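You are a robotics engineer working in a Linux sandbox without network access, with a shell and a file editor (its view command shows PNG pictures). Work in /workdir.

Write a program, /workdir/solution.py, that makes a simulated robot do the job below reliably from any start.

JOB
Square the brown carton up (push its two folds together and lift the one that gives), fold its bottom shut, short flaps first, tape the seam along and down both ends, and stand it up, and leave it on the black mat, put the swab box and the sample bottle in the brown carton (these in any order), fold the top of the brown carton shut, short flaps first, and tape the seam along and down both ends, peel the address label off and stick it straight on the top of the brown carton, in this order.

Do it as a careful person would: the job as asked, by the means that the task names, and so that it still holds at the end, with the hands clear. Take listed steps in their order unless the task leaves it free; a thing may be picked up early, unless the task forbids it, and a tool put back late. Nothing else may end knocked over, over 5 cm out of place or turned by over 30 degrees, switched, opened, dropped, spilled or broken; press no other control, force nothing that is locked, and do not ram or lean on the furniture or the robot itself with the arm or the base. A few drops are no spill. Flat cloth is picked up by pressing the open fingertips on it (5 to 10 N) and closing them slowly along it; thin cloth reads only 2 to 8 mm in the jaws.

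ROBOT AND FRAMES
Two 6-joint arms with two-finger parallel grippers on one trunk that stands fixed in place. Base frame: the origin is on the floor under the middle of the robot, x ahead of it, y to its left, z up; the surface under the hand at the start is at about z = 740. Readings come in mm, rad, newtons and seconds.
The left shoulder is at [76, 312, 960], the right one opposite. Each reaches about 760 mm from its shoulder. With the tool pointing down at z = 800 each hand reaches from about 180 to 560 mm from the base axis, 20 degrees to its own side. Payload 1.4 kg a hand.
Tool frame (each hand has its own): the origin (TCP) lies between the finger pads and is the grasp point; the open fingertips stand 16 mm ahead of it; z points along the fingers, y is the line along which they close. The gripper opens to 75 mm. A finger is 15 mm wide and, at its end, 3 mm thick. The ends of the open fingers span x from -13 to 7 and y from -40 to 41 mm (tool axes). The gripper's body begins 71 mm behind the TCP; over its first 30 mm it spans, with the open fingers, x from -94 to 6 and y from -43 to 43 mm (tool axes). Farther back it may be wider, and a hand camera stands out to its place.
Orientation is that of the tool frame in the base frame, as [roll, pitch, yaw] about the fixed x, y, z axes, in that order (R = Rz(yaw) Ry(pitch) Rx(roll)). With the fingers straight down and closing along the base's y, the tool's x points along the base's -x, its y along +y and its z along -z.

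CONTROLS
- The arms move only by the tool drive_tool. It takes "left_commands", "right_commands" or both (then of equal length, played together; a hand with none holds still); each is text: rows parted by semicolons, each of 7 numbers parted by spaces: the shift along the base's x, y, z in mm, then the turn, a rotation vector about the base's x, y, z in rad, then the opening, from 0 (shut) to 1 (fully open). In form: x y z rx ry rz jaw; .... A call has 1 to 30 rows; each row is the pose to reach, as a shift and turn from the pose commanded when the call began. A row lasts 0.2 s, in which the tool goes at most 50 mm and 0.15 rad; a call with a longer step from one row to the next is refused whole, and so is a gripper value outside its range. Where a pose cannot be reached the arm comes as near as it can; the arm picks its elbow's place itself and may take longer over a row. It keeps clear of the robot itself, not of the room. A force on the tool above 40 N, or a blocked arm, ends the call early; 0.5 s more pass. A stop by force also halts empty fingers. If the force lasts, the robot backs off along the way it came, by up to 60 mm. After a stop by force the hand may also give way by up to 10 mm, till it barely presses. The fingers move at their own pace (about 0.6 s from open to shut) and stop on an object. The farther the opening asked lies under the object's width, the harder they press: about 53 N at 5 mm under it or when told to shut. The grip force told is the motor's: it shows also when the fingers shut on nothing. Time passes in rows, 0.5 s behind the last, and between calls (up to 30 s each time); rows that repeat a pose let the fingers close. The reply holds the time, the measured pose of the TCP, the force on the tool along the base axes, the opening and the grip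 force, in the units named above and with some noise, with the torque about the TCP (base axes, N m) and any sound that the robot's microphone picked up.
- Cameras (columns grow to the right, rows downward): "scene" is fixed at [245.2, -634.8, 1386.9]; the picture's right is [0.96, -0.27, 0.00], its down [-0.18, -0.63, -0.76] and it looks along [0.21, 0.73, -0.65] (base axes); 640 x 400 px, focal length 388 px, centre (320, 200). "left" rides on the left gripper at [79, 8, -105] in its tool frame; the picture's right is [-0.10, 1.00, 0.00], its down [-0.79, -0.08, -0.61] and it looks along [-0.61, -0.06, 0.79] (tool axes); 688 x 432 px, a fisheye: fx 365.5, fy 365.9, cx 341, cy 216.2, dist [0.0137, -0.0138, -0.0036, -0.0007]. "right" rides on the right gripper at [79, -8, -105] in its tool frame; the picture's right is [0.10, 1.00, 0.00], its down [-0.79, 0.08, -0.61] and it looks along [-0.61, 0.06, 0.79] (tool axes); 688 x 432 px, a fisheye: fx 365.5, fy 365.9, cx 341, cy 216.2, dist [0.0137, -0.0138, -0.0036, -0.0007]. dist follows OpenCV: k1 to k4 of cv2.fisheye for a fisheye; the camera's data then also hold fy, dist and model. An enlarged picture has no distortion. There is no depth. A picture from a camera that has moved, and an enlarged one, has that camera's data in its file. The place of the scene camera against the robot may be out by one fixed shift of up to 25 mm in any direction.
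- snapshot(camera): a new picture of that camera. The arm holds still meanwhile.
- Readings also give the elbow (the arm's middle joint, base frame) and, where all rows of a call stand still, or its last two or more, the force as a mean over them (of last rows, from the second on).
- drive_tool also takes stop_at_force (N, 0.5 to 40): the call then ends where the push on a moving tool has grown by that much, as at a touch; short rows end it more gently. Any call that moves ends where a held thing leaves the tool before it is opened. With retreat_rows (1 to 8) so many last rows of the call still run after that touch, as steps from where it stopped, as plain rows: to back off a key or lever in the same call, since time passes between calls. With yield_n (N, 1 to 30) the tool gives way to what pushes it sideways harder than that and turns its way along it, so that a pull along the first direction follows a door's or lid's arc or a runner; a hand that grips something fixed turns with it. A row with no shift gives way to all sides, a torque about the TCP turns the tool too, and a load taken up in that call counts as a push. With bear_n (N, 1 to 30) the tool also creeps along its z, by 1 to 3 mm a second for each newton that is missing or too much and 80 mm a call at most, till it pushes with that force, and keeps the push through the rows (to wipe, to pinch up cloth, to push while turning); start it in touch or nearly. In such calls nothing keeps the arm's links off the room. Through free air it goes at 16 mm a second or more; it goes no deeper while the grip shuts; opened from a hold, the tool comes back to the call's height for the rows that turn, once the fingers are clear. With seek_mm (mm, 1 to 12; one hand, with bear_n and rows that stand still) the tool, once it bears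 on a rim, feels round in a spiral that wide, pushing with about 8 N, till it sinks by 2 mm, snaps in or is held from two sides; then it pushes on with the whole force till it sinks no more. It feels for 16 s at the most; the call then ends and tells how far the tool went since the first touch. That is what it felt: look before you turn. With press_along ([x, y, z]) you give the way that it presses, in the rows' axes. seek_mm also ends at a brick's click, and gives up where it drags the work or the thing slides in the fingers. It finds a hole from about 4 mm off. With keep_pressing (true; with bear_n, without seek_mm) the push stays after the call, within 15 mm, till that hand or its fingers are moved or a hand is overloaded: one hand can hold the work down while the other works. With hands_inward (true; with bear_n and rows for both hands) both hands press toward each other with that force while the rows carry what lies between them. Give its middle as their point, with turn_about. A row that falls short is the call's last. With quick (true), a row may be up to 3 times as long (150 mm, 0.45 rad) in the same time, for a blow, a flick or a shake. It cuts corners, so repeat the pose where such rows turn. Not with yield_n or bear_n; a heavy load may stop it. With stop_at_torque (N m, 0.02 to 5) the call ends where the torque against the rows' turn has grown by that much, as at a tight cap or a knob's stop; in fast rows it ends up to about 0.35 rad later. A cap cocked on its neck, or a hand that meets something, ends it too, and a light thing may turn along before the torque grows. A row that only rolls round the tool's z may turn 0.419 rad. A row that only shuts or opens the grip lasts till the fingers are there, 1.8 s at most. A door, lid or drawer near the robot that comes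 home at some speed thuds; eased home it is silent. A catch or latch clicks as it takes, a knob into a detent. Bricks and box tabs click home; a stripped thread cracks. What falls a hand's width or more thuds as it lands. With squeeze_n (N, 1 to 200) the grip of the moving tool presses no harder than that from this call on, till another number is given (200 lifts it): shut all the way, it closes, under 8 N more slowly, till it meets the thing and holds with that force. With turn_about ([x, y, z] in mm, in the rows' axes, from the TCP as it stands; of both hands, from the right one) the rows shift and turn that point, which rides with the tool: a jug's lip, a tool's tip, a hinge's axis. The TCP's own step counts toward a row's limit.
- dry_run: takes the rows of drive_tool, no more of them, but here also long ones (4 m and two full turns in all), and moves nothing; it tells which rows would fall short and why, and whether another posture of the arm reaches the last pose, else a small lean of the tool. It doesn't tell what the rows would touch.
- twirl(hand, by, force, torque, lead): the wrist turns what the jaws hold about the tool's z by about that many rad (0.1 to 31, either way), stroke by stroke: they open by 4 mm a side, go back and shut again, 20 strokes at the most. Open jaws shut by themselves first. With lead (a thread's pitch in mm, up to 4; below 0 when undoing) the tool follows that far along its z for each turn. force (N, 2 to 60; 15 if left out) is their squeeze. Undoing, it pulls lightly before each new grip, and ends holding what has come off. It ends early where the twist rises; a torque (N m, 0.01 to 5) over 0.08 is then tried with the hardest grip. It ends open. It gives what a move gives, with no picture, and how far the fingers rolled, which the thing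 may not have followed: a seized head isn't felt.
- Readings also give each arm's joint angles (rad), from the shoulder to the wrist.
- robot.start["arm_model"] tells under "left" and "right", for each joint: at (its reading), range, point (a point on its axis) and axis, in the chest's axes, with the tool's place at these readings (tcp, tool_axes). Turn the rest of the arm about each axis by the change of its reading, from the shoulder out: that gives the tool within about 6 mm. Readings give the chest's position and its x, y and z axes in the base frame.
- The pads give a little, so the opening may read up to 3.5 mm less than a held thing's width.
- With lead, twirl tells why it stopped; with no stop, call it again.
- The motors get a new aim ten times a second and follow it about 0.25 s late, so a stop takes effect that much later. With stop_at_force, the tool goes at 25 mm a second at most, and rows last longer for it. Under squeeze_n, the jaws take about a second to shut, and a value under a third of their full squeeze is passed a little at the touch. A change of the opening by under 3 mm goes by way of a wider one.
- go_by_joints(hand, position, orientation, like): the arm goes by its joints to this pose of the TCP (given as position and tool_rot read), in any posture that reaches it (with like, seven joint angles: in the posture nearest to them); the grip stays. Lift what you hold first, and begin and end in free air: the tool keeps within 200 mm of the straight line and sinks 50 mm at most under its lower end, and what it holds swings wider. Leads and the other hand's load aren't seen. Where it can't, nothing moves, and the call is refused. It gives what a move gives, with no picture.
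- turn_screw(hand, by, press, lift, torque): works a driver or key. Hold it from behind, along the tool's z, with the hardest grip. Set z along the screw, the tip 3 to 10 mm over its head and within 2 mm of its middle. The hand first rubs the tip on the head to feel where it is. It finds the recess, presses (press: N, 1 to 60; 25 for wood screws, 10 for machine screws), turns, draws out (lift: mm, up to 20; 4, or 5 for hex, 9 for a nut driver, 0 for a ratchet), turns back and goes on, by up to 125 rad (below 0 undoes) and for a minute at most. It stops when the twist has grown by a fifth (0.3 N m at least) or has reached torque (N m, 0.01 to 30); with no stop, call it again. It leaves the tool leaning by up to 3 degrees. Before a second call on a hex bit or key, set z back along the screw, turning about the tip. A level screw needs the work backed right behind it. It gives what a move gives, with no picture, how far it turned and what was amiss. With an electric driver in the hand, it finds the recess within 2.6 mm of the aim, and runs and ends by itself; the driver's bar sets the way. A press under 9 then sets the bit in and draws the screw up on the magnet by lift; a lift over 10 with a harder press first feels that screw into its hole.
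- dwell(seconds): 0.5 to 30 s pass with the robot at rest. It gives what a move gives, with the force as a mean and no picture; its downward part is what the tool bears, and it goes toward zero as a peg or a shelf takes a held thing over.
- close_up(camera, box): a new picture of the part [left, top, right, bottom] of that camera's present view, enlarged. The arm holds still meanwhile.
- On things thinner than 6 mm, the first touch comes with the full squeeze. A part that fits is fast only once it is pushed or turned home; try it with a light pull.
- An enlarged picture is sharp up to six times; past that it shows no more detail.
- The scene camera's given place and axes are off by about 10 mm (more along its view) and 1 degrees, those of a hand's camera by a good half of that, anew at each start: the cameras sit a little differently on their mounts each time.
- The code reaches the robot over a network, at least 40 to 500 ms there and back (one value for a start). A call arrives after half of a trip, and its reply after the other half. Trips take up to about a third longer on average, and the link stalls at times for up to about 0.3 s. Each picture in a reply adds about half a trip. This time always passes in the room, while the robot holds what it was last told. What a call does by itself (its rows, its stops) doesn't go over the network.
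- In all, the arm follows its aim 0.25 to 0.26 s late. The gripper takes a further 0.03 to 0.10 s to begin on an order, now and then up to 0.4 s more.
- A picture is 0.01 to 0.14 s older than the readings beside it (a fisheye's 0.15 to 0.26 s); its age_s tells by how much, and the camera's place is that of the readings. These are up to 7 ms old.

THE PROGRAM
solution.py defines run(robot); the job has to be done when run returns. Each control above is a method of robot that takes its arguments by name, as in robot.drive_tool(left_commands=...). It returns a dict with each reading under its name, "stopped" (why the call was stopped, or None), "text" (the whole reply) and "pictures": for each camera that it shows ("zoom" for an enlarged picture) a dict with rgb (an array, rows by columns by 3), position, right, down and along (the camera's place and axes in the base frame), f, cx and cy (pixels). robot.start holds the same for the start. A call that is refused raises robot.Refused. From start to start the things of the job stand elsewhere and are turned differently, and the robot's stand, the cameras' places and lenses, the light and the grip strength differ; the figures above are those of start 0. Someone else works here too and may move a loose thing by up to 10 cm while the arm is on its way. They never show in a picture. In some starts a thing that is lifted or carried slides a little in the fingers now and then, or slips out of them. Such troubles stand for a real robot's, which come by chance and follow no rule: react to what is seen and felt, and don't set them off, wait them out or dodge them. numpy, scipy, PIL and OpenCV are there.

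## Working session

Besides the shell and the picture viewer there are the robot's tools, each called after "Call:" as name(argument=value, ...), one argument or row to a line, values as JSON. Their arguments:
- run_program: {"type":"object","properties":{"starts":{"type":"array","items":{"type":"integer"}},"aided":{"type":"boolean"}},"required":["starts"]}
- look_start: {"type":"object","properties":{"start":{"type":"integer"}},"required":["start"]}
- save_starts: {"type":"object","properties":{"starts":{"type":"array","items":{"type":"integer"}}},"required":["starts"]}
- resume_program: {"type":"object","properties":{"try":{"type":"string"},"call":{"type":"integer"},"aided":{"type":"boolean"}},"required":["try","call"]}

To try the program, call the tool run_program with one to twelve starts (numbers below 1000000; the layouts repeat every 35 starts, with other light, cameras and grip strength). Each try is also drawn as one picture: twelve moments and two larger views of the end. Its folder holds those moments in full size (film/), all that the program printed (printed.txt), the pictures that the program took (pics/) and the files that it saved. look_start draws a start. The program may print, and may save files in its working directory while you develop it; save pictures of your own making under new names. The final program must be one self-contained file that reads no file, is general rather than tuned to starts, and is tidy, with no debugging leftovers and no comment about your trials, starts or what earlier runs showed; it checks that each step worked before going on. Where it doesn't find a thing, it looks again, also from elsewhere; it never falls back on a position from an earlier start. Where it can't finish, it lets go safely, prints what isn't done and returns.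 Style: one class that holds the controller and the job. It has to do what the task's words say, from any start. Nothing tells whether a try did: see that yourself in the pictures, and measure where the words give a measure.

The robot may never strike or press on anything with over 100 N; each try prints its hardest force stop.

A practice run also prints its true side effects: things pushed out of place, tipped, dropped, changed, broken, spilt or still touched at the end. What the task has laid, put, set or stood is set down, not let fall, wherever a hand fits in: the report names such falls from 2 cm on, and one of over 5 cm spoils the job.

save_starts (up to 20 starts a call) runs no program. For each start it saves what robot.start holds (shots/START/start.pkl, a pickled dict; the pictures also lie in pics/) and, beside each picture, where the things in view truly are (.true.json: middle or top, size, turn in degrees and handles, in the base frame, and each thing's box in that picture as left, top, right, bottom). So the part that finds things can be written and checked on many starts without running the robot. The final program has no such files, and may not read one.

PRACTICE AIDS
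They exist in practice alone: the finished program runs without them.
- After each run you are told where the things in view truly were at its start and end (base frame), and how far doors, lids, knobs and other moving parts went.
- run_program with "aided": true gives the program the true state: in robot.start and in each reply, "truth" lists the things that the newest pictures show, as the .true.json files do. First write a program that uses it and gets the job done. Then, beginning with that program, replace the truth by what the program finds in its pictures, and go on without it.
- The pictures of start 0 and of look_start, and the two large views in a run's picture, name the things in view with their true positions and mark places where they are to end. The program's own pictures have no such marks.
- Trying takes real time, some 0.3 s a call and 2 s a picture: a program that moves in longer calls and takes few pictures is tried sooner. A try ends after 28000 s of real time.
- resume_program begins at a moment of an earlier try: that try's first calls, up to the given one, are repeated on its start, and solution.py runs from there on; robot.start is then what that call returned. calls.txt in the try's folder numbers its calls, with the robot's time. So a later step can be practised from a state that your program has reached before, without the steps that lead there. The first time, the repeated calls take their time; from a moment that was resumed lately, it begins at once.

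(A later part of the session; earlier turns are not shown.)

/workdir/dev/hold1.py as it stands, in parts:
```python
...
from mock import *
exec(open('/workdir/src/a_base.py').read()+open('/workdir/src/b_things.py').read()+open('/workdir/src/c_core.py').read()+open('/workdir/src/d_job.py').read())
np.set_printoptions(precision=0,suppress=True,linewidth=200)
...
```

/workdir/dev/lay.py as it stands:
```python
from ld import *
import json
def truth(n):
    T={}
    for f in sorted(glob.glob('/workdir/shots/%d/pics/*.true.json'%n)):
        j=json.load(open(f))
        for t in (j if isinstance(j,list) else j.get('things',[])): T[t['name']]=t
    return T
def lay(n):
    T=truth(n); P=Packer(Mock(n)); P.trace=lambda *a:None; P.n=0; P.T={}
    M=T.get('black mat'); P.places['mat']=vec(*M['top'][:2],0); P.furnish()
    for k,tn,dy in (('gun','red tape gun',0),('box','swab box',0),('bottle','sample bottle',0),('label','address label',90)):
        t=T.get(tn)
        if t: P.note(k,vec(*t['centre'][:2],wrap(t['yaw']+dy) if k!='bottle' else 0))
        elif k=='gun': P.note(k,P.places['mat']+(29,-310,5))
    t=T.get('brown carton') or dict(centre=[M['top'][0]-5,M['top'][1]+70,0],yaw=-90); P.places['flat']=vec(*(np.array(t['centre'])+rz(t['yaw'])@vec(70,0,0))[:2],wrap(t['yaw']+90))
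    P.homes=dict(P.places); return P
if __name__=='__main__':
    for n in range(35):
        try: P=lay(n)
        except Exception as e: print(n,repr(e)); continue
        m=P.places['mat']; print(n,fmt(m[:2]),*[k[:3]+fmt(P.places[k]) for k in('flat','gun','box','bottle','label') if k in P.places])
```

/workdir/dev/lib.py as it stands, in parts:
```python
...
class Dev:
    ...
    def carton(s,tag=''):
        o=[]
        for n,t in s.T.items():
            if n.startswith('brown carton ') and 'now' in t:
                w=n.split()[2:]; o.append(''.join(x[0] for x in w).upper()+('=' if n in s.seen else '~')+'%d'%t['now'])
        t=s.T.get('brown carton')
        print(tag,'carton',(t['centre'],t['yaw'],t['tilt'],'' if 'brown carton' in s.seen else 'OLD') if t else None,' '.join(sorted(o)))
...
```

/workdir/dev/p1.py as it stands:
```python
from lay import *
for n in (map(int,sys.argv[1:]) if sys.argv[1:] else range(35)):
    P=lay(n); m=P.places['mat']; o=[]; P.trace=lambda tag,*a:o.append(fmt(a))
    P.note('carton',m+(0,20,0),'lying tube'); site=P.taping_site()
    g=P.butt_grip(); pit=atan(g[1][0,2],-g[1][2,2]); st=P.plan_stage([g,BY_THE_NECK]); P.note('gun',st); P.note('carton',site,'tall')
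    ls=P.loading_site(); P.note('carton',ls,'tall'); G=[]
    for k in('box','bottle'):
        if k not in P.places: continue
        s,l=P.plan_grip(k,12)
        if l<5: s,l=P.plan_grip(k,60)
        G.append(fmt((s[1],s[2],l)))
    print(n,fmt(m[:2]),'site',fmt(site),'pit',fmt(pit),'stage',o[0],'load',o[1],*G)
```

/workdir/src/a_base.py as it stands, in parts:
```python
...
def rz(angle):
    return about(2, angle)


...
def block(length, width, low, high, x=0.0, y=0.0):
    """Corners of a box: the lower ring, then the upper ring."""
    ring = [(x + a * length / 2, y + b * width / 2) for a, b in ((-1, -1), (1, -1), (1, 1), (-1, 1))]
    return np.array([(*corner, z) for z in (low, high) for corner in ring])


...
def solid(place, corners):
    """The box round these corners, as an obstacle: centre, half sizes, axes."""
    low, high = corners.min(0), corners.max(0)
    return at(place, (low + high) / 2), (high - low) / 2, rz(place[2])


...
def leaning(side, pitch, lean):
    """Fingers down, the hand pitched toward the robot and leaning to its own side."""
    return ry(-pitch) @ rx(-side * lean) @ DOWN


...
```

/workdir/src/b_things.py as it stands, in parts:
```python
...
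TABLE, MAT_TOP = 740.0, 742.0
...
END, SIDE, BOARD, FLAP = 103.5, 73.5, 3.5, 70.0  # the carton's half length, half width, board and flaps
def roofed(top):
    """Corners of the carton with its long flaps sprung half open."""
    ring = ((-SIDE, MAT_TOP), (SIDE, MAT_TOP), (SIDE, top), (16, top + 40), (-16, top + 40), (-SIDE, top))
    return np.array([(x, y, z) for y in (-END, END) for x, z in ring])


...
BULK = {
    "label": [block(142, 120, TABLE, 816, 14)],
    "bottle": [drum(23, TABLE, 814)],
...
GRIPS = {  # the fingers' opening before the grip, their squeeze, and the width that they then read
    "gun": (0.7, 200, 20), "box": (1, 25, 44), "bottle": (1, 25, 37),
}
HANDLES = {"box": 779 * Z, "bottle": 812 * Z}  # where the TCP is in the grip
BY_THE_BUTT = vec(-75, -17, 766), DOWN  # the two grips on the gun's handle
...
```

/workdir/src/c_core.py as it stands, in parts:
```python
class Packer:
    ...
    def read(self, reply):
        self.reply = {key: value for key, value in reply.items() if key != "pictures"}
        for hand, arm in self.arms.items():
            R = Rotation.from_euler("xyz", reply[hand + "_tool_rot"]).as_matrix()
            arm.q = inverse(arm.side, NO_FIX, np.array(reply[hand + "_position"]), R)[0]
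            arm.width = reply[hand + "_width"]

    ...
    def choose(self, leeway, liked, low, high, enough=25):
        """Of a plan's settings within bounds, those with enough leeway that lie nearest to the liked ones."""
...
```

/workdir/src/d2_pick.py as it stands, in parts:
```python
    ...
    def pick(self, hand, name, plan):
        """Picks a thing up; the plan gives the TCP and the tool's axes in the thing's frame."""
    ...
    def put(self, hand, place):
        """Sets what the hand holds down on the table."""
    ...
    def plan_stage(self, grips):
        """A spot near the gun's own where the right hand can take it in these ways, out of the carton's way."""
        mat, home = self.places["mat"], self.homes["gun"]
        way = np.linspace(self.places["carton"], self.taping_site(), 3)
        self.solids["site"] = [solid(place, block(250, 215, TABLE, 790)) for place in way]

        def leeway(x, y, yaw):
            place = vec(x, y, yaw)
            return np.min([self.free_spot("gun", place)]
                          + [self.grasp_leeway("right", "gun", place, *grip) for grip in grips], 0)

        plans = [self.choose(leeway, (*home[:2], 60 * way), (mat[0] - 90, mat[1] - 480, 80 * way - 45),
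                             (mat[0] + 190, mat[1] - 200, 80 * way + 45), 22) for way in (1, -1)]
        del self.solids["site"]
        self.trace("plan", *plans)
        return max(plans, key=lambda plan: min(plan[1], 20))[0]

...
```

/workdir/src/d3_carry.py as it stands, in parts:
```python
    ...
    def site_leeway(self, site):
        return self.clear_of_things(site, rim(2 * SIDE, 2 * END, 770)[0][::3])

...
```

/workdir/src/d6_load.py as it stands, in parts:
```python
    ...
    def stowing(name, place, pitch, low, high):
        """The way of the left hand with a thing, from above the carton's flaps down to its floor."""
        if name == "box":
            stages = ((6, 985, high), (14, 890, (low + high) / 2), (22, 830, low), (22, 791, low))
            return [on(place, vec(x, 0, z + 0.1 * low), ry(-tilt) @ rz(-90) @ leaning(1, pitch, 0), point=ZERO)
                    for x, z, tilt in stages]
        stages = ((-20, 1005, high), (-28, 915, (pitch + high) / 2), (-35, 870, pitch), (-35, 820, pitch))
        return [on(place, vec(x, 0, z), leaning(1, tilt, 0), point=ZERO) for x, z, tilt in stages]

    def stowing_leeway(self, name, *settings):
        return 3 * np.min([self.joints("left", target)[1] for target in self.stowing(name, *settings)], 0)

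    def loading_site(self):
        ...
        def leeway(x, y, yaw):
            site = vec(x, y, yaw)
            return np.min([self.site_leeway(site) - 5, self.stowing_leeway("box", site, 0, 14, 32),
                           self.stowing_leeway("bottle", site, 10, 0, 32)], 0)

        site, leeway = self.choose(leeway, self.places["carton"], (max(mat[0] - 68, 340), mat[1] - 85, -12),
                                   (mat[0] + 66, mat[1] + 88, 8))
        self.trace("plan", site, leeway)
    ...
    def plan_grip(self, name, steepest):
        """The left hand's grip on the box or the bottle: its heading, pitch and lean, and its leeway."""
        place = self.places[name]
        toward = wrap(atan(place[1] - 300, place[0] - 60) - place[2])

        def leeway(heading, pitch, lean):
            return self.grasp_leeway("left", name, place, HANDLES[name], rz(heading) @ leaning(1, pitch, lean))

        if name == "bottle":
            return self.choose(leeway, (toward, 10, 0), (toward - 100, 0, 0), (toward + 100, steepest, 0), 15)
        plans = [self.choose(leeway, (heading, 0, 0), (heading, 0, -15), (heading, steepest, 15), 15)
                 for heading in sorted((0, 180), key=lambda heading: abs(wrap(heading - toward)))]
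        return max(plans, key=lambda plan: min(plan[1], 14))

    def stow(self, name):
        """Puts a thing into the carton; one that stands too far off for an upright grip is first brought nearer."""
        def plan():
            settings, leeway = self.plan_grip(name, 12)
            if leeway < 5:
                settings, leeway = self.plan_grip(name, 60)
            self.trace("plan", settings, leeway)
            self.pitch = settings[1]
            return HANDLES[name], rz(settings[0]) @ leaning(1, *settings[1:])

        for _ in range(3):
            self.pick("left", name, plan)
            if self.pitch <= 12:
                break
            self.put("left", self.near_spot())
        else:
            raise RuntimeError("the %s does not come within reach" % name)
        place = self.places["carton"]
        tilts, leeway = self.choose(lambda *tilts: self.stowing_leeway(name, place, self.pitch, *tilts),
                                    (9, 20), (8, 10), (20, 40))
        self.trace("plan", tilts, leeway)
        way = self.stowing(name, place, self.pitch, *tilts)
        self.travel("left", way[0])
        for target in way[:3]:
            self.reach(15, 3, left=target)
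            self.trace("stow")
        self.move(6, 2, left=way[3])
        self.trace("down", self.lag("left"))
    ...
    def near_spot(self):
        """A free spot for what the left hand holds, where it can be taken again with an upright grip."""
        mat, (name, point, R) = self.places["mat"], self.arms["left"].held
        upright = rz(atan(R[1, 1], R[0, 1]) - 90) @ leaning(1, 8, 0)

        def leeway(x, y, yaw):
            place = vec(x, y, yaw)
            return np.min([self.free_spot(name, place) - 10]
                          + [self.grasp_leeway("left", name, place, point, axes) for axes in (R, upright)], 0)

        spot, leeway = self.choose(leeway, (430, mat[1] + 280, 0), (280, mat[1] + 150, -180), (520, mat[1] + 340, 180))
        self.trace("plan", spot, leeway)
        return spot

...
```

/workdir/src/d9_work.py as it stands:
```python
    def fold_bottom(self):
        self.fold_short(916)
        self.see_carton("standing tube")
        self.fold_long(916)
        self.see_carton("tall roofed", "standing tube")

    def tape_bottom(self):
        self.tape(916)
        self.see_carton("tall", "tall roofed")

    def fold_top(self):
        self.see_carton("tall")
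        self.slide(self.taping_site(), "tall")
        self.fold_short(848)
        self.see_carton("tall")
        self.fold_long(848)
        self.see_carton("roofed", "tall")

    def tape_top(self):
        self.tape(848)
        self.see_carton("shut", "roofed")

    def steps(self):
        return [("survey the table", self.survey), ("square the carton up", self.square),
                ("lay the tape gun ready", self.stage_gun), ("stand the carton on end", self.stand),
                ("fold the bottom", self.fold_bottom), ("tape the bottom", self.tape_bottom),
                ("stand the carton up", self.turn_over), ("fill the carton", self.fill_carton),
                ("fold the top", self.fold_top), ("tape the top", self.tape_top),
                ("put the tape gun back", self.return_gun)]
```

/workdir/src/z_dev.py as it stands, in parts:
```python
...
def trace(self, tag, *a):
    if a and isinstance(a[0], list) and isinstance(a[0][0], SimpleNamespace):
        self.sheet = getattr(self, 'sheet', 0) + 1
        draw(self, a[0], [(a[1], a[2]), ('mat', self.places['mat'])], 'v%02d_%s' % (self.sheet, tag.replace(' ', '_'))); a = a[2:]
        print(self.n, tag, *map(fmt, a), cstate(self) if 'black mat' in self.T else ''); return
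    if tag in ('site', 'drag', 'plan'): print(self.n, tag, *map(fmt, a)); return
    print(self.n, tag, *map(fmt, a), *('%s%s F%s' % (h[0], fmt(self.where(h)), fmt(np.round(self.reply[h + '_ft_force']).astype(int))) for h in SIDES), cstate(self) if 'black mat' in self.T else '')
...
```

```bash
cd /workdir; python3 - <<'E'
def sub(f,*pairs):
    s=open('src/'+f).read()
    for a,b in zip(pairs[::2],pairs[1::2]):
        assert a in s,(f,a); s=s.replace(a,b)
    open('src/'+f,'w').write(s)
sub('b_things.py','"label": [block(142, 120, TABLE, 816, 14)],','"label": [block(118, 120, TABLE, 816, 26), block(114, 76, 811, 816)],',
 '"box": (1, 25, 44)','"box": (0.82, 25, 44)','"bottle": (1, 25, 37)','"bottle": (0.82, 25, 37)','"box": 779 * Z','"box": 775 * Z')
sub('d2_pick.py','''        self.solids["site"] = [solid(place, block(250, 215, TABLE, 790)) for place in way]
''','''        self.solids["site"] = [solid(place, block(235, 2 * END, TABLE, 790)) for place in way]
        self.solids["site"].append(solid(way[-1], roofed(916)))
''')
s=open('src/d6_load.py').read()
a=s.index('    def stow(self'); b=s.index('        place = self.places["carton"]\n        tilts')
s=s[:a]+'''    def pick_item(self, name):
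        """Picks the box or the bottle up as upright as the arm can; gives the hand's pitch."""
        def plan():
            settings, leeway = self.plan_grip(name, 12)
            if leeway < 0:
                settings, leeway = self.plan_grip(name, 60)
            self.trace("plan", settings, leeway)
            return HANDLES[name], rz(settings[0]) @ leaning(1, *settings[1:])

        self.pick("left", name, plan)
        return np.degrees(np.arcsin(-self.arms["left"].held[2][2, 0]))

    def gather(self):
        """Brings nearer what stands too far off for an upright grip, before the carton is in the way."""
        for name in HANDLES:
            if self.plan_grip(name, 12)[1] < -10:
                self.pick_item(name)
                self.put("left", self.near_spot())

    def stow(self, name):
        """Puts a thing down in the carton."""
        for _ in range(3):
            pitch = self.pick_item(name)
            if pitch < 13:
                break
            self.put("left", self.near_spot())
        else:
            raise RuntimeError("the %s does not come within reach" % name)
'''+s[b:]
s=s.replace('self.pitch','pitch')
open('src/d6_load.py','w').write(s)
sub('d6_load.py','(heading, 0, -15), (heading, steepest, 15), 15)','(heading, 0, -24), (heading, steepest, 24), 10)','min(plan[1], 14)','min(plan[1], 9)',
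 '(6, 985, high), (14, 890, (low + high) / 2), (22, 830, low), (22, 791, low)','(6, 980, high), (14, 886, (low + high) / 2), (22, 826, low), (22, 786, low)',
 '''            return np.min([self.site_leeway(site) - 5, self.stowing_leeway("box", site, 0, 14, 32),
                           self.stowing_leeway("bottle", site, 10, 0, 32)], 0)

        site, leeway = self.choose(leeway, self.places["carton"], (max(mat[0] - 68, 340), mat[1] - 85, -12),
                                   (mat[0] + 66, mat[1] + 88, 8))''',
 '''            overhang = np.maximum(mat[0] - 66 - x, y - mat[1] - 85)
            return np.min([self.site_leeway(site) - 5, self.stowing_leeway("box", site, 0, 18, 34), 25 - 0.6 * overhang,
                           self.stowing_leeway("bottle", site, 10, 0, 34)], 0)

        site, leeway = self.choose(leeway, self.places["carton"], (mat[0] - 90, mat[1] - 85, -12),
                                   (mat[0] + 66, mat[1] + 120, 8))''',
 '(280, mat[1] + 150, -180)','(280, mat[1] + 245, -180)','(9, 20), (8, 10), (20, 40)','(10, 20), (8, 10), (22, 40)')
sub('d9_work.py','("square the carton up", self.square),','("bring the contents near", self.gather),\n                ("square the carton up", self.square),')
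E
cat > dev/sub.py <<'E'
def sub(f,*pairs):
    f='/workdir/src/'+f; s=open(f).read()
    for a,b in zip(pairs[::2],pairs[1::2]):
        assert s.count(a)>=1,(f,a); s=s.replace(a,b)
    open(f,'w').write(s)
def between(f,a,b,new):
    f='/workdir/src/'+f; s=open(f).read(); i=s.index(a); j=s.index(b,i+1) if b else len(s)
    open(f,'w').write(s[:i]+new+s[j:])
E
sed -i 's/if l<5/if l<0/' dev/p1.py; cd dev; python3 p1.py 5 8 11 12 14 16 19 24 25 27 31 32 34 | sed 's/site.*stage//'; cd ..; ./res - 0 5
```

```text
5 (435 -50)  (((482 -299 57) 22) ((374 -288 -52) 22)) load ((446 -38 7) 25) (4 19 -0.2) (10 0.0 50)
8 (435 0.0)  (((561 -311 86) 21) ((352 -251 -43) 19)) load ((447 -38 7) 25) (0.0 -19 -0.2) (10 0.0 47)
11 (485 -50)  (((525 -297 59) 22) ((589 -367 -68) 21)) load ((447 -37 7) 25) (1.0 -1.2 9) (10 0.0 46)
12 (485 -100)  (((512 -354 53) 22) ((595 -400 -71) 22)) load ((488 -15 -7) 25) (0.0 -10 10) (10 0.0 26)
14 (385 -50)  (((343 -308 49) 24) ((359 -289 -52) 22)) load ((440 -42 6) 25) (6 15 3) (10 0.0 42)
16 (535 -150)  (((560 -404 53) 22) ((493 -434 -114) 22)) load ((446 -63 -4) 11) (5 1.2 10) (44 0.0 15)
19 (485 -100)  (((510 -354 52) 22) ((587 -385 -70) 22)) load ((446 -36 7) 25) (5 -20 -0.6) (10 0.0 46)
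24 (385 50)  (((508 -279 81) 13) ((349 -212 -35) 18)) load ((451 -18 7) 25) (0.0 -13 -4) (10 0.0 42)
25 (485 -150)  (((516 -406 51) 22) ((473 -430 -118) 22)) load ((419 -65 2.6) 25) (0.0 -0.0 27) (55 0.0 5)
27 (435 -50)  (((461 -301 56) 22) ((373 -288 -52) 23)) load ((446 -38 7) 25) (0.5 -17 2.3) (10 0.0 50)
31 (335 50)  (((457 -282 79) 10) ((393 -271 -48) 14)) load ((401 -35 3) 45) (0.3 -24 3) (10 0.0 30)
32 (485 0.0)  (((395 -293 50) 10) ((584 -335 -59) 5)) load ((445 -38 7) 25) (0.0 -0.0 31) (48 0.0 5)
34 (485 50)  (((395 -247 57) 5) ((607 -287 -55) 7)) load ((458 -26 8) 25) (1.8 -13 10) (10 0.0 50)
1716 solution.py
```

Call:
run_program(
  starts=[0,26],
  aided=true,
)

```text
start 0: the program ran to its end; ended at 177 s after 81 calls; force stops 0; side effects: lab carton right is still touched; picture: runs/058_start0/film.png
truly, at the start (base frame, mm): brown carton middle [382.0, -87.0, 744.0], turned -94.0 degrees; black mat top [435.0, -50.0, 742.0], turned -90.0 degrees; swab box middle [465.0, 234.0, 760.0], turned 28.0 degrees; brown carton inside top [338.0, -84.0, 815.0], turned -94.0 degrees; sample bottle middle [322.0, 204.0, 777.0], turned -44.0 degrees; address label middle [591.0, 230.0, 815.0], turned -86.0 degrees; brown carton left bottom flap middle [302.0, -51.0, 750.0], turned to 0.0 degrees (shut 90.0, open 0.0); brown carton front bottom flap middle [296.0, -81.0, 744.0], turned to 0.0 degrees (shut 90.0, open 0.0); brown carton left wall middle [384.0, -57.0, 750.0], turned to 2.0 degrees (shut 90.0, open 0.0); brown carton back bottom flap middle [287.0, -221.0, 753.0], turned to 0.0 degrees (shut 90.0, open 0.0); brown carton back wall middle [373.0, -226.0, 753.0], turned to 178.0 degrees (shut 90.0, open 0.0); brown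 carton right bottom flap middle [289.0, -251.0, 746.0], turned to -0.0 degrees (shut 90.0, open 0.0); brown carton left top flap middle [467.0, -62.0, 750.0], turned to 0.0 degrees (shut 90.0, open 0.0); brown carton right wall middle [372.0, -257.0, 746.0], turned to 2.0 degrees (shut 90.0, open 0.0); brown carton front top flap middle [469.0, -92.0, 744.0], turned to 0.0 degrees (shut 90.0, open 0.0); brown carton back top flap middle [460.0, -232.0, 753.0], turned to 0.0 degrees (shut 90.0, open 0.0)
truly, at the end (base frame, mm): black mat top [435.0, -50.0, 742.0], turned -90.0 degrees; swab box middle [465.0, 234.0, 760.0], turned 28.0 degrees; brown carton inside top [338.0, -25.0, 815.0], turned -92.0 degrees; sample bottle middle [322.0, 204.0, 777.0], turned -44.0 degrees; address label middle [591.0, 230.0, 815.0], turned -86.0 degrees; brown carton right wall middle [375.0, -197.0, 746.0], turned to 2.0 degrees (shut 90.0, open 0.0); brown carton left wall middle [384.0, 3.0, 750.0], turned to 2.0 degrees (shut 90.0, open 0.0); brown carton back wall middle [377.0, -167.0, 753.0], turned to 178.0 degrees (shut 90.0, open 0.0); brown carton right bottom flap middle [293.0, -193.0, 746.0], turned to 0.2 degrees (shut 90.0, open 0.0); brown carton left bottom flap middle [302.0, 7.0, 750.0], turned to 0.0 degrees (shut 90.0, open 0.0); brown carton left top flap middle [467.0, -1.0, 750.0], turned to 0.0 degrees (shut 90.0, open 0.0); brown carton back bottom flap middle [291.0, -163.0, 752.0], turned to 0.1 degrees (shut 90.0, open 0.0); brown carton back top flap middle [463.0, -171.0, 752.0], turned to 0.0 degrees (shut 90.0, open 0.0); brown carton front bottom flap middle [297.0, -23.0, 744.0], turned to 0.3 degrees (shut 90.0, open 0.0); brown carton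 front top flap middle [469.0, -31.0, 744.0], turned to 0.4 degrees (shut 90.0, open 0.0); red tape gun middle [507.0, -377.0, 769.0], turned 2.0 degrees
truly, parts that move: brown carton left bottom flap turns from 90 (shut) to 0 (open) degrees: 0 at the start, -0.1 to 0 on the way, 0 at the end; brown carton front bottom flap turns from 90 (shut) to 0 (open) degrees: 0 at the start, 0 to 0.4 on the way, 0.3 at the end; brown carton left wall turns from 90 (shut) to 0 (open) degrees: 2 at the start, 2 to 2.1 on the way, 2 at the end; brown carton back bottom flap turns from 90 (shut) to 0 (open) degrees: 0 at the start, 0 to 0.1 on the way, 0.1 at the end; brown carton back wall turns from 90 (shut) to 0 (open) degrees: 178 at the start, 178 to 178 on the way, 178 at the end; brown carton right bottom flap turns from 90 (shut) to 0 (open) degrees: -0 at the start, -0 to 0.3 on the way, 0.2 at the end; brown carton left top flap turns from 90 (shut) to 0 (open) degrees: 0 at the start, 0 to 0.1 on the way, 0 at the end; brown carton right wall turns from 90 (shut) to 0 (open) degrees: 2 at the start, 2 to 2 on the way, 2 at the end

start 26: the program ran to its end; ended at 169 s after 84 calls; force stops 1, the hardest at 41 N; side effects: none; picture: runs/058_start26/film.png
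truly, at the start (base frame, mm): brown carton middle [343.0, -55.0, 744.0], turned 26.0 degrees; black mat top [335.0, -50.0, 742.0], turned -90.0 degrees; swab box middle [361.0, 213.0, 760.0], turned 72.0 degrees; brown carton inside top [362.0, -96.0, 815.0], turned 26.0 degrees; sample bottle middle [252.0, 272.0, 777.0], turned -164.0 degrees; address label middle [469.0, 233.0, 815.0], turned -91.0 degrees; brown carton left bottom flap middle [351.0, -143.0, 750.0], turned to 0.0 degrees (shut 90.0, open 0.0); brown carton left wall middle [315.0, -68.0, 750.0], turned to 2.0 degrees (shut 90.0, open 0.0); brown carton front bottom flap middle [380.0, -133.0, 744.0], turned to 0.0 degrees (shut 90.0, open 0.0); brown carton left top flap middle [280.0, 6.0, 750.0], turned to 0.0 degrees (shut 90.0, open 0.0); brown carton front top flap middle [305.0, 22.0, 744.0], turned to 0.0 degrees (shut 90.0, open 0.0); brown carton back top flap middle [431.0, 83.0, 753.0], turned to 0.0 degrees (shut 90.0, open 0.0); brown carton back bottom flap middle [506.0, -73.0, 753.0], turned to 0.0 degrees (shut 90.0, open 0.0); brown carton back wall middle [469.0, 5.0, 753.0], turned to 178.0 degrees (shut 90.0, open 0.0); brown carton right top flap middle [460.0, 93.0, 746.0], turned to -0.0 degrees (shut 90.0, open 0.0); red tape gun middle [362.0, -352.0, 769.0], turned 8.0 degrees
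truly, at the end (base frame, mm): brown carton middle [347.0, -1.0, 744.0], turned -86.0 degrees; black mat top [335.0, -50.0, 742.0], turned -90.0 degrees; swab box middle [361.0, 213.0, 760.0], turned 72.0 degrees; brown carton inside top [303.0, -5.0, 815.0], turned -86.0 degrees; sample bottle middle [252.0, 272.0, 777.0], turned -164.0 degrees; address label middle [469.0, 233.0, 815.0], turned -91.0 degrees; brown carton right wall middle [360.0, -171.0, 746.0], turned to 2.0 degrees (shut 90.0, open 0.0); brown carton left wall middle [345.0, 29.0, 750.0], turned to 2.0 degrees (shut 90.0, open 0.0); red tape gun middle [363.0, -360.0, 769.0], turned 7.0 degrees; brown carton right bottom flap middle [278.0, -177.0, 746.0], turned to 0.0 degrees (shut 90.0, open 0.0); brown carton back wall middle [358.0, -141.0, 753.0], turned to 178.0 degrees (shut 90.0, open 0.0); brown carton left bottom flap middle [263.0, 23.0, 750.0], turned to 0.0 degrees (shut 90.0, open 0.0); brown carton left top flap middle [427.0, 35.0, 750.0], turned to 0.3 degrees (shut 90.0, open 0.0); brown carton back bottom flap middle [272.0, -147.0, 752.0], turned to 0.4 degrees (shut 90.0, open 0.0); brown carton front bottom flap middle [261.0, -8.0, 744.0], turned to 0.1 degrees (shut 90.0, open 0.0); brown carton back top flap middle [444.0, -135.0, 752.0], turned to 0.4 degrees (shut 90.0, open 0.0)
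truly, parts that move: brown carton left bottom flap turns from 90 (shut) to 0 (open) degrees: 0 at the start, 0 to 0 on the way, 0 at the end; brown carton left wall turns from 90 (shut) to 0 (open) degrees: 2 at the start, 2 to 2 on the way, 2 at the end; brown carton front bottom flap turns from 90 (shut) to 0 (open) degrees: 0 at the start, 0 to 0.1 on the way, 0.1 at the end; brown carton left top flap turns from 90 (shut) to 0 (open) degrees: 0 at the start, 0 to 0.5 on the way, 0.3 at the end; brown carton front top flap turns from 90 (shut) to 0 (open) degrees: 0 at the start, -0.1 to 0.1 on the way, 0 at the end; brown carton back top flap turns from 90 (shut) to 0 (open) degrees: 0 at the start, 0 to 0.7 on the way, 0.4 at the end; brown carton back bottom flap turns from 90 (shut) to 0 (open) degrees: 0 at the start, 0 to 0.7 on the way, 0.4 at the end; brown carton back wall turns from 90 (shut) to 0 (open) degrees: 178 at the start, 178 to 178 on the way, 178 at the end
```

```bash
cd /workdir; N=150 W=190 ./logs
```

```text
== 058_start0
DONE 0 survey the table call 23 time 40.6
mat(2.3 13 1.6) flat(5 -3 1.1) apex (-7 -5 8 -7) (-27 2.8 -10 6) gun(10 0.2 0.2) box(4 2.5 5) bottle(4 2.7 0.0) label(3 4 1.0)
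DONE 1 bring the contents near call 23 time 40.6
27 tube (387 -79 -0.9) 0.8 C=[387 -75 744] y-94 t0 
27 site (388 -33 0.9 -5 5) 25 (387 -79 -0.9) (0.0 5) 3
27 drag (386 -149 -0.9) (383 -95 -1.1) 11 13
37 tube (386 -31 0.9) 0.0 C=[389 -30 744] y-94 t0 
42 touch 339 l(383 69 745) F(-1 8 4) r(389 -269 744) F(2 -6 2) C=[388 -30 744] y-94 t0 
43 lift l(381 63 768) F(-1 26 0) r(393 -264 746) F(2 -25 -2) C=[389 -31 758] y-93 t3 
44 lift l(381 61 786) F(0 28 1) r(396 -263 746) F(-1 -28 -2) C=[389 -31 771] y-92 t6 
45 rock 336 l(379 72 744) F(2 14 6) r(396 -247 845) F(1 -16 4) C=[388 -22 773] y-92 t17 
50 tube (385 -26 -0.7) 2.6 C=[384  -9 744] y-92 t0 
54 touch 338 l(385 73 749) F(2 6 5) r(382 -265 746) F(-2 -5 4) C=[388 -25 744] y-91 t0 
55 lift l(385 67 771) F(3 26 0) r(384 -258 744) F(-1 -26 -2) C=[389 -24 756] y-91 t4 
56 lift l(383 17 827) F(-1 1 -2) r(373 -188 785) F(2 -1 -2) C=[391  36 744] y-96 t0 
57 rock 278 l(385 62 754) F(1 1 0) r(383 -198 851) F(1 0 -1) C=[391  36 744] y-96 t0 
58 arc 70 l(385 64 753) F(0 0 0) r(386 -163 874) F(-2 -1 0) C=[391  37 744] y-96 t0 
59 arc 90 l(385 66 752) F(3 0 1) r(384 -117 882) F(-2 0 1) C=[392  38 744] y-96 t0 
60 arc 110 l(385 66 752) F(2 0 1) r(386 -70 872) F(-1 0 0) C=[392  38 744] y-96 t0 
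61 over l(385 56 811) F(0 -1 -2) r(387 -48 866) F(-1 0 0) C=[392  38 744] y-96 t0 
62 off l(385 81 751) F(1 -2 4) r(381 -156 879) F(2 1 0) C=[391  42 744] y-96 t0 
66 tube (389 65 -0.7) 0.0 C=[387  65 744] y-95 t0 
66 site (389 -25 1.2 -3 5) 25 (389 65 -0.7) (-0.7 9) 1.0
66 drag (388 -5 -0.7) (392 -93 0.5) 10 12
75 tube (388 -16 -1.5) 2.2 C~[388 -22 744] y-93 t0 
79 touch 338 l(389 85 748) F(-4 8 5) r(380 -252 743) F(1 -6 2) C~[388 -22 744] y-93 t0 
80 lift l(387 78 770) F(-1 30 2) r(383 -247 745) F(0 -29 -2) C~[388 -22 744] y-93 t0 
   [81] stopped in row 6 (right hand): the arm was blocked (hand on something outside); the commanded pose is now the measured one
  File "solution.py", line 1093, in play
    self.move(8, hold, **{hand: [stage[hand] for stage in stages] for hand in SIDES})
    ~~~~~~~~~^^^^^^^^^^^^^^^^^^^^^^^^^^^^^^^^^^^^^^^^^^^^^^^^^^^^^^^^^^^^^^^^^^^^^^^^
  File "solution.py", line 573, in move
    return self.drive(orders, {hand: jaw[1:] for hand, jaw in jaws.items()}, hold)
           ~~~~~~~~~~^^^^^^^^^^^^^^^^^^^^^^^^^^^^^^^^^^^^^^^^^^^^^^^^^^^^^^^^^^^^^
  File "solution.py", line 543, in drive
    raise RuntimeError("a move was cut short: %s" % (reply["stopped"] or "out of reach"))
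RuntimeError: a move was cut short: stopped in row 6 (right hand): the arm was blocked (hand on something outside); the commanded pose is now the measured one
calls 81 cpu 15 time 177.3
== 058_start26
DONE 0 survey the table call 22 time 35.4
mat(2.6 -5 -1.5) flat(1.4 2.6 -0.5) apex (-8 8 -4 7) (-8 -8 -4 -8) gun(5 0.1 -1.3) box(1.6 2.8 0.4) bottle(1.5 6 0.0) label(1.8 3 0.7)
DONE 1 bring the contents near call 22 time 35.4
26 tube (351 -57 115) 0.0 C=[347 -60 744] y26 t0 
26 site (358 -1.9 0.1 -21 16) 2.1 (351 -57 115) (-25 22) -688
26 drag (414 -28 115) (346 -56 71) 10 12
35 tube (283 -49 82) 0.7 C~[280 -49 744] y-8 t0 
35 site (357 -2.4 -0.1 -19 13) 1.2 (283 -49 82) (-7 15) -169
35 drag (352 -59 82) (333 -66 54) 9 13
44 tube (270 -31 61) 1.3 C~[280 -49 744] y-8 t0 
44 site (359 -1.7 0.3 -24 15) 2.6 (270 -31 61) (0.0 5) -103
44 drag (331 -65 61) (332 -62 31) 7 15
53 tube (292 -6 38) 0.5 C=[292  -7 744] y-51 t0 
53 site (357 -2.4 -0.1 -14 19) 1.8 (292 -6 38) (-30 0.2) -28
53 drag (335 -61 38) (357 -73 1.4) 8 13
62 tube (354 -5 6) 0.0 C~[352  -7 744] y-84 t0 
62 site (366 4 3 -12 16) -1.1 (354 -5 6) (0.0 5) -22
62 drag (361 -75 6) (368 -74 4) 11 14
71 tube (354 -4 3) 1.5 C=[353  -7 744] y-85 t0 
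71 site (359 -1.3 -0.0 -30 16) 4 (354 -4 3) (-0.0 5) -13
71 drag (358 -74 3) (359 -70 0.4) 10 12
80 tube (355 -11 2.6) 0.0 C=[354  -6 744] y-86 t0 
80 site (358 -3 -0.7 -8 22) 1.1 (355 -11 2.6) (-4 6) -9
   [84] stopped in row 4 (left hand): the force on the tool passed its limit at 41 N (the readings are from after the stop); the commanded pose is now the measured one
  File "solution.py", line 1093, in play
    self.move(8, hold, **{hand: [stage[hand] for stage in stages] for hand in SIDES})
    ~~~~~~~~~^^^^^^^^^^^^^^^^^^^^^^^^^^^^^^^^^^^^^^^^^^^^^^^^^^^^^^^^^^^^^^^^^^^^^^^^
  File "solution.py", line 573, in move
    return self.drive(orders, {hand: jaw[1:] for hand, jaw in jaws.items()}, hold)
           ~~~~~~~~~~^^^^^^^^^^^^^^^^^^^^^^^^^^^^^^^^^^^^^^^^^^^^^^^^^^^^^^^^^^^^^
  File "solution.py", line 543, in drive
    raise RuntimeError("a move was cut short: %s" % (reply["stopped"] or "out of reach"))
RuntimeError: a move was cut short: stopped in row 4 (left hand): the force on the tool passed its limit at 41 N (the readings are from after the stop); the commanded pose is now the measure
calls 84 cpu 23 time 168.5
```

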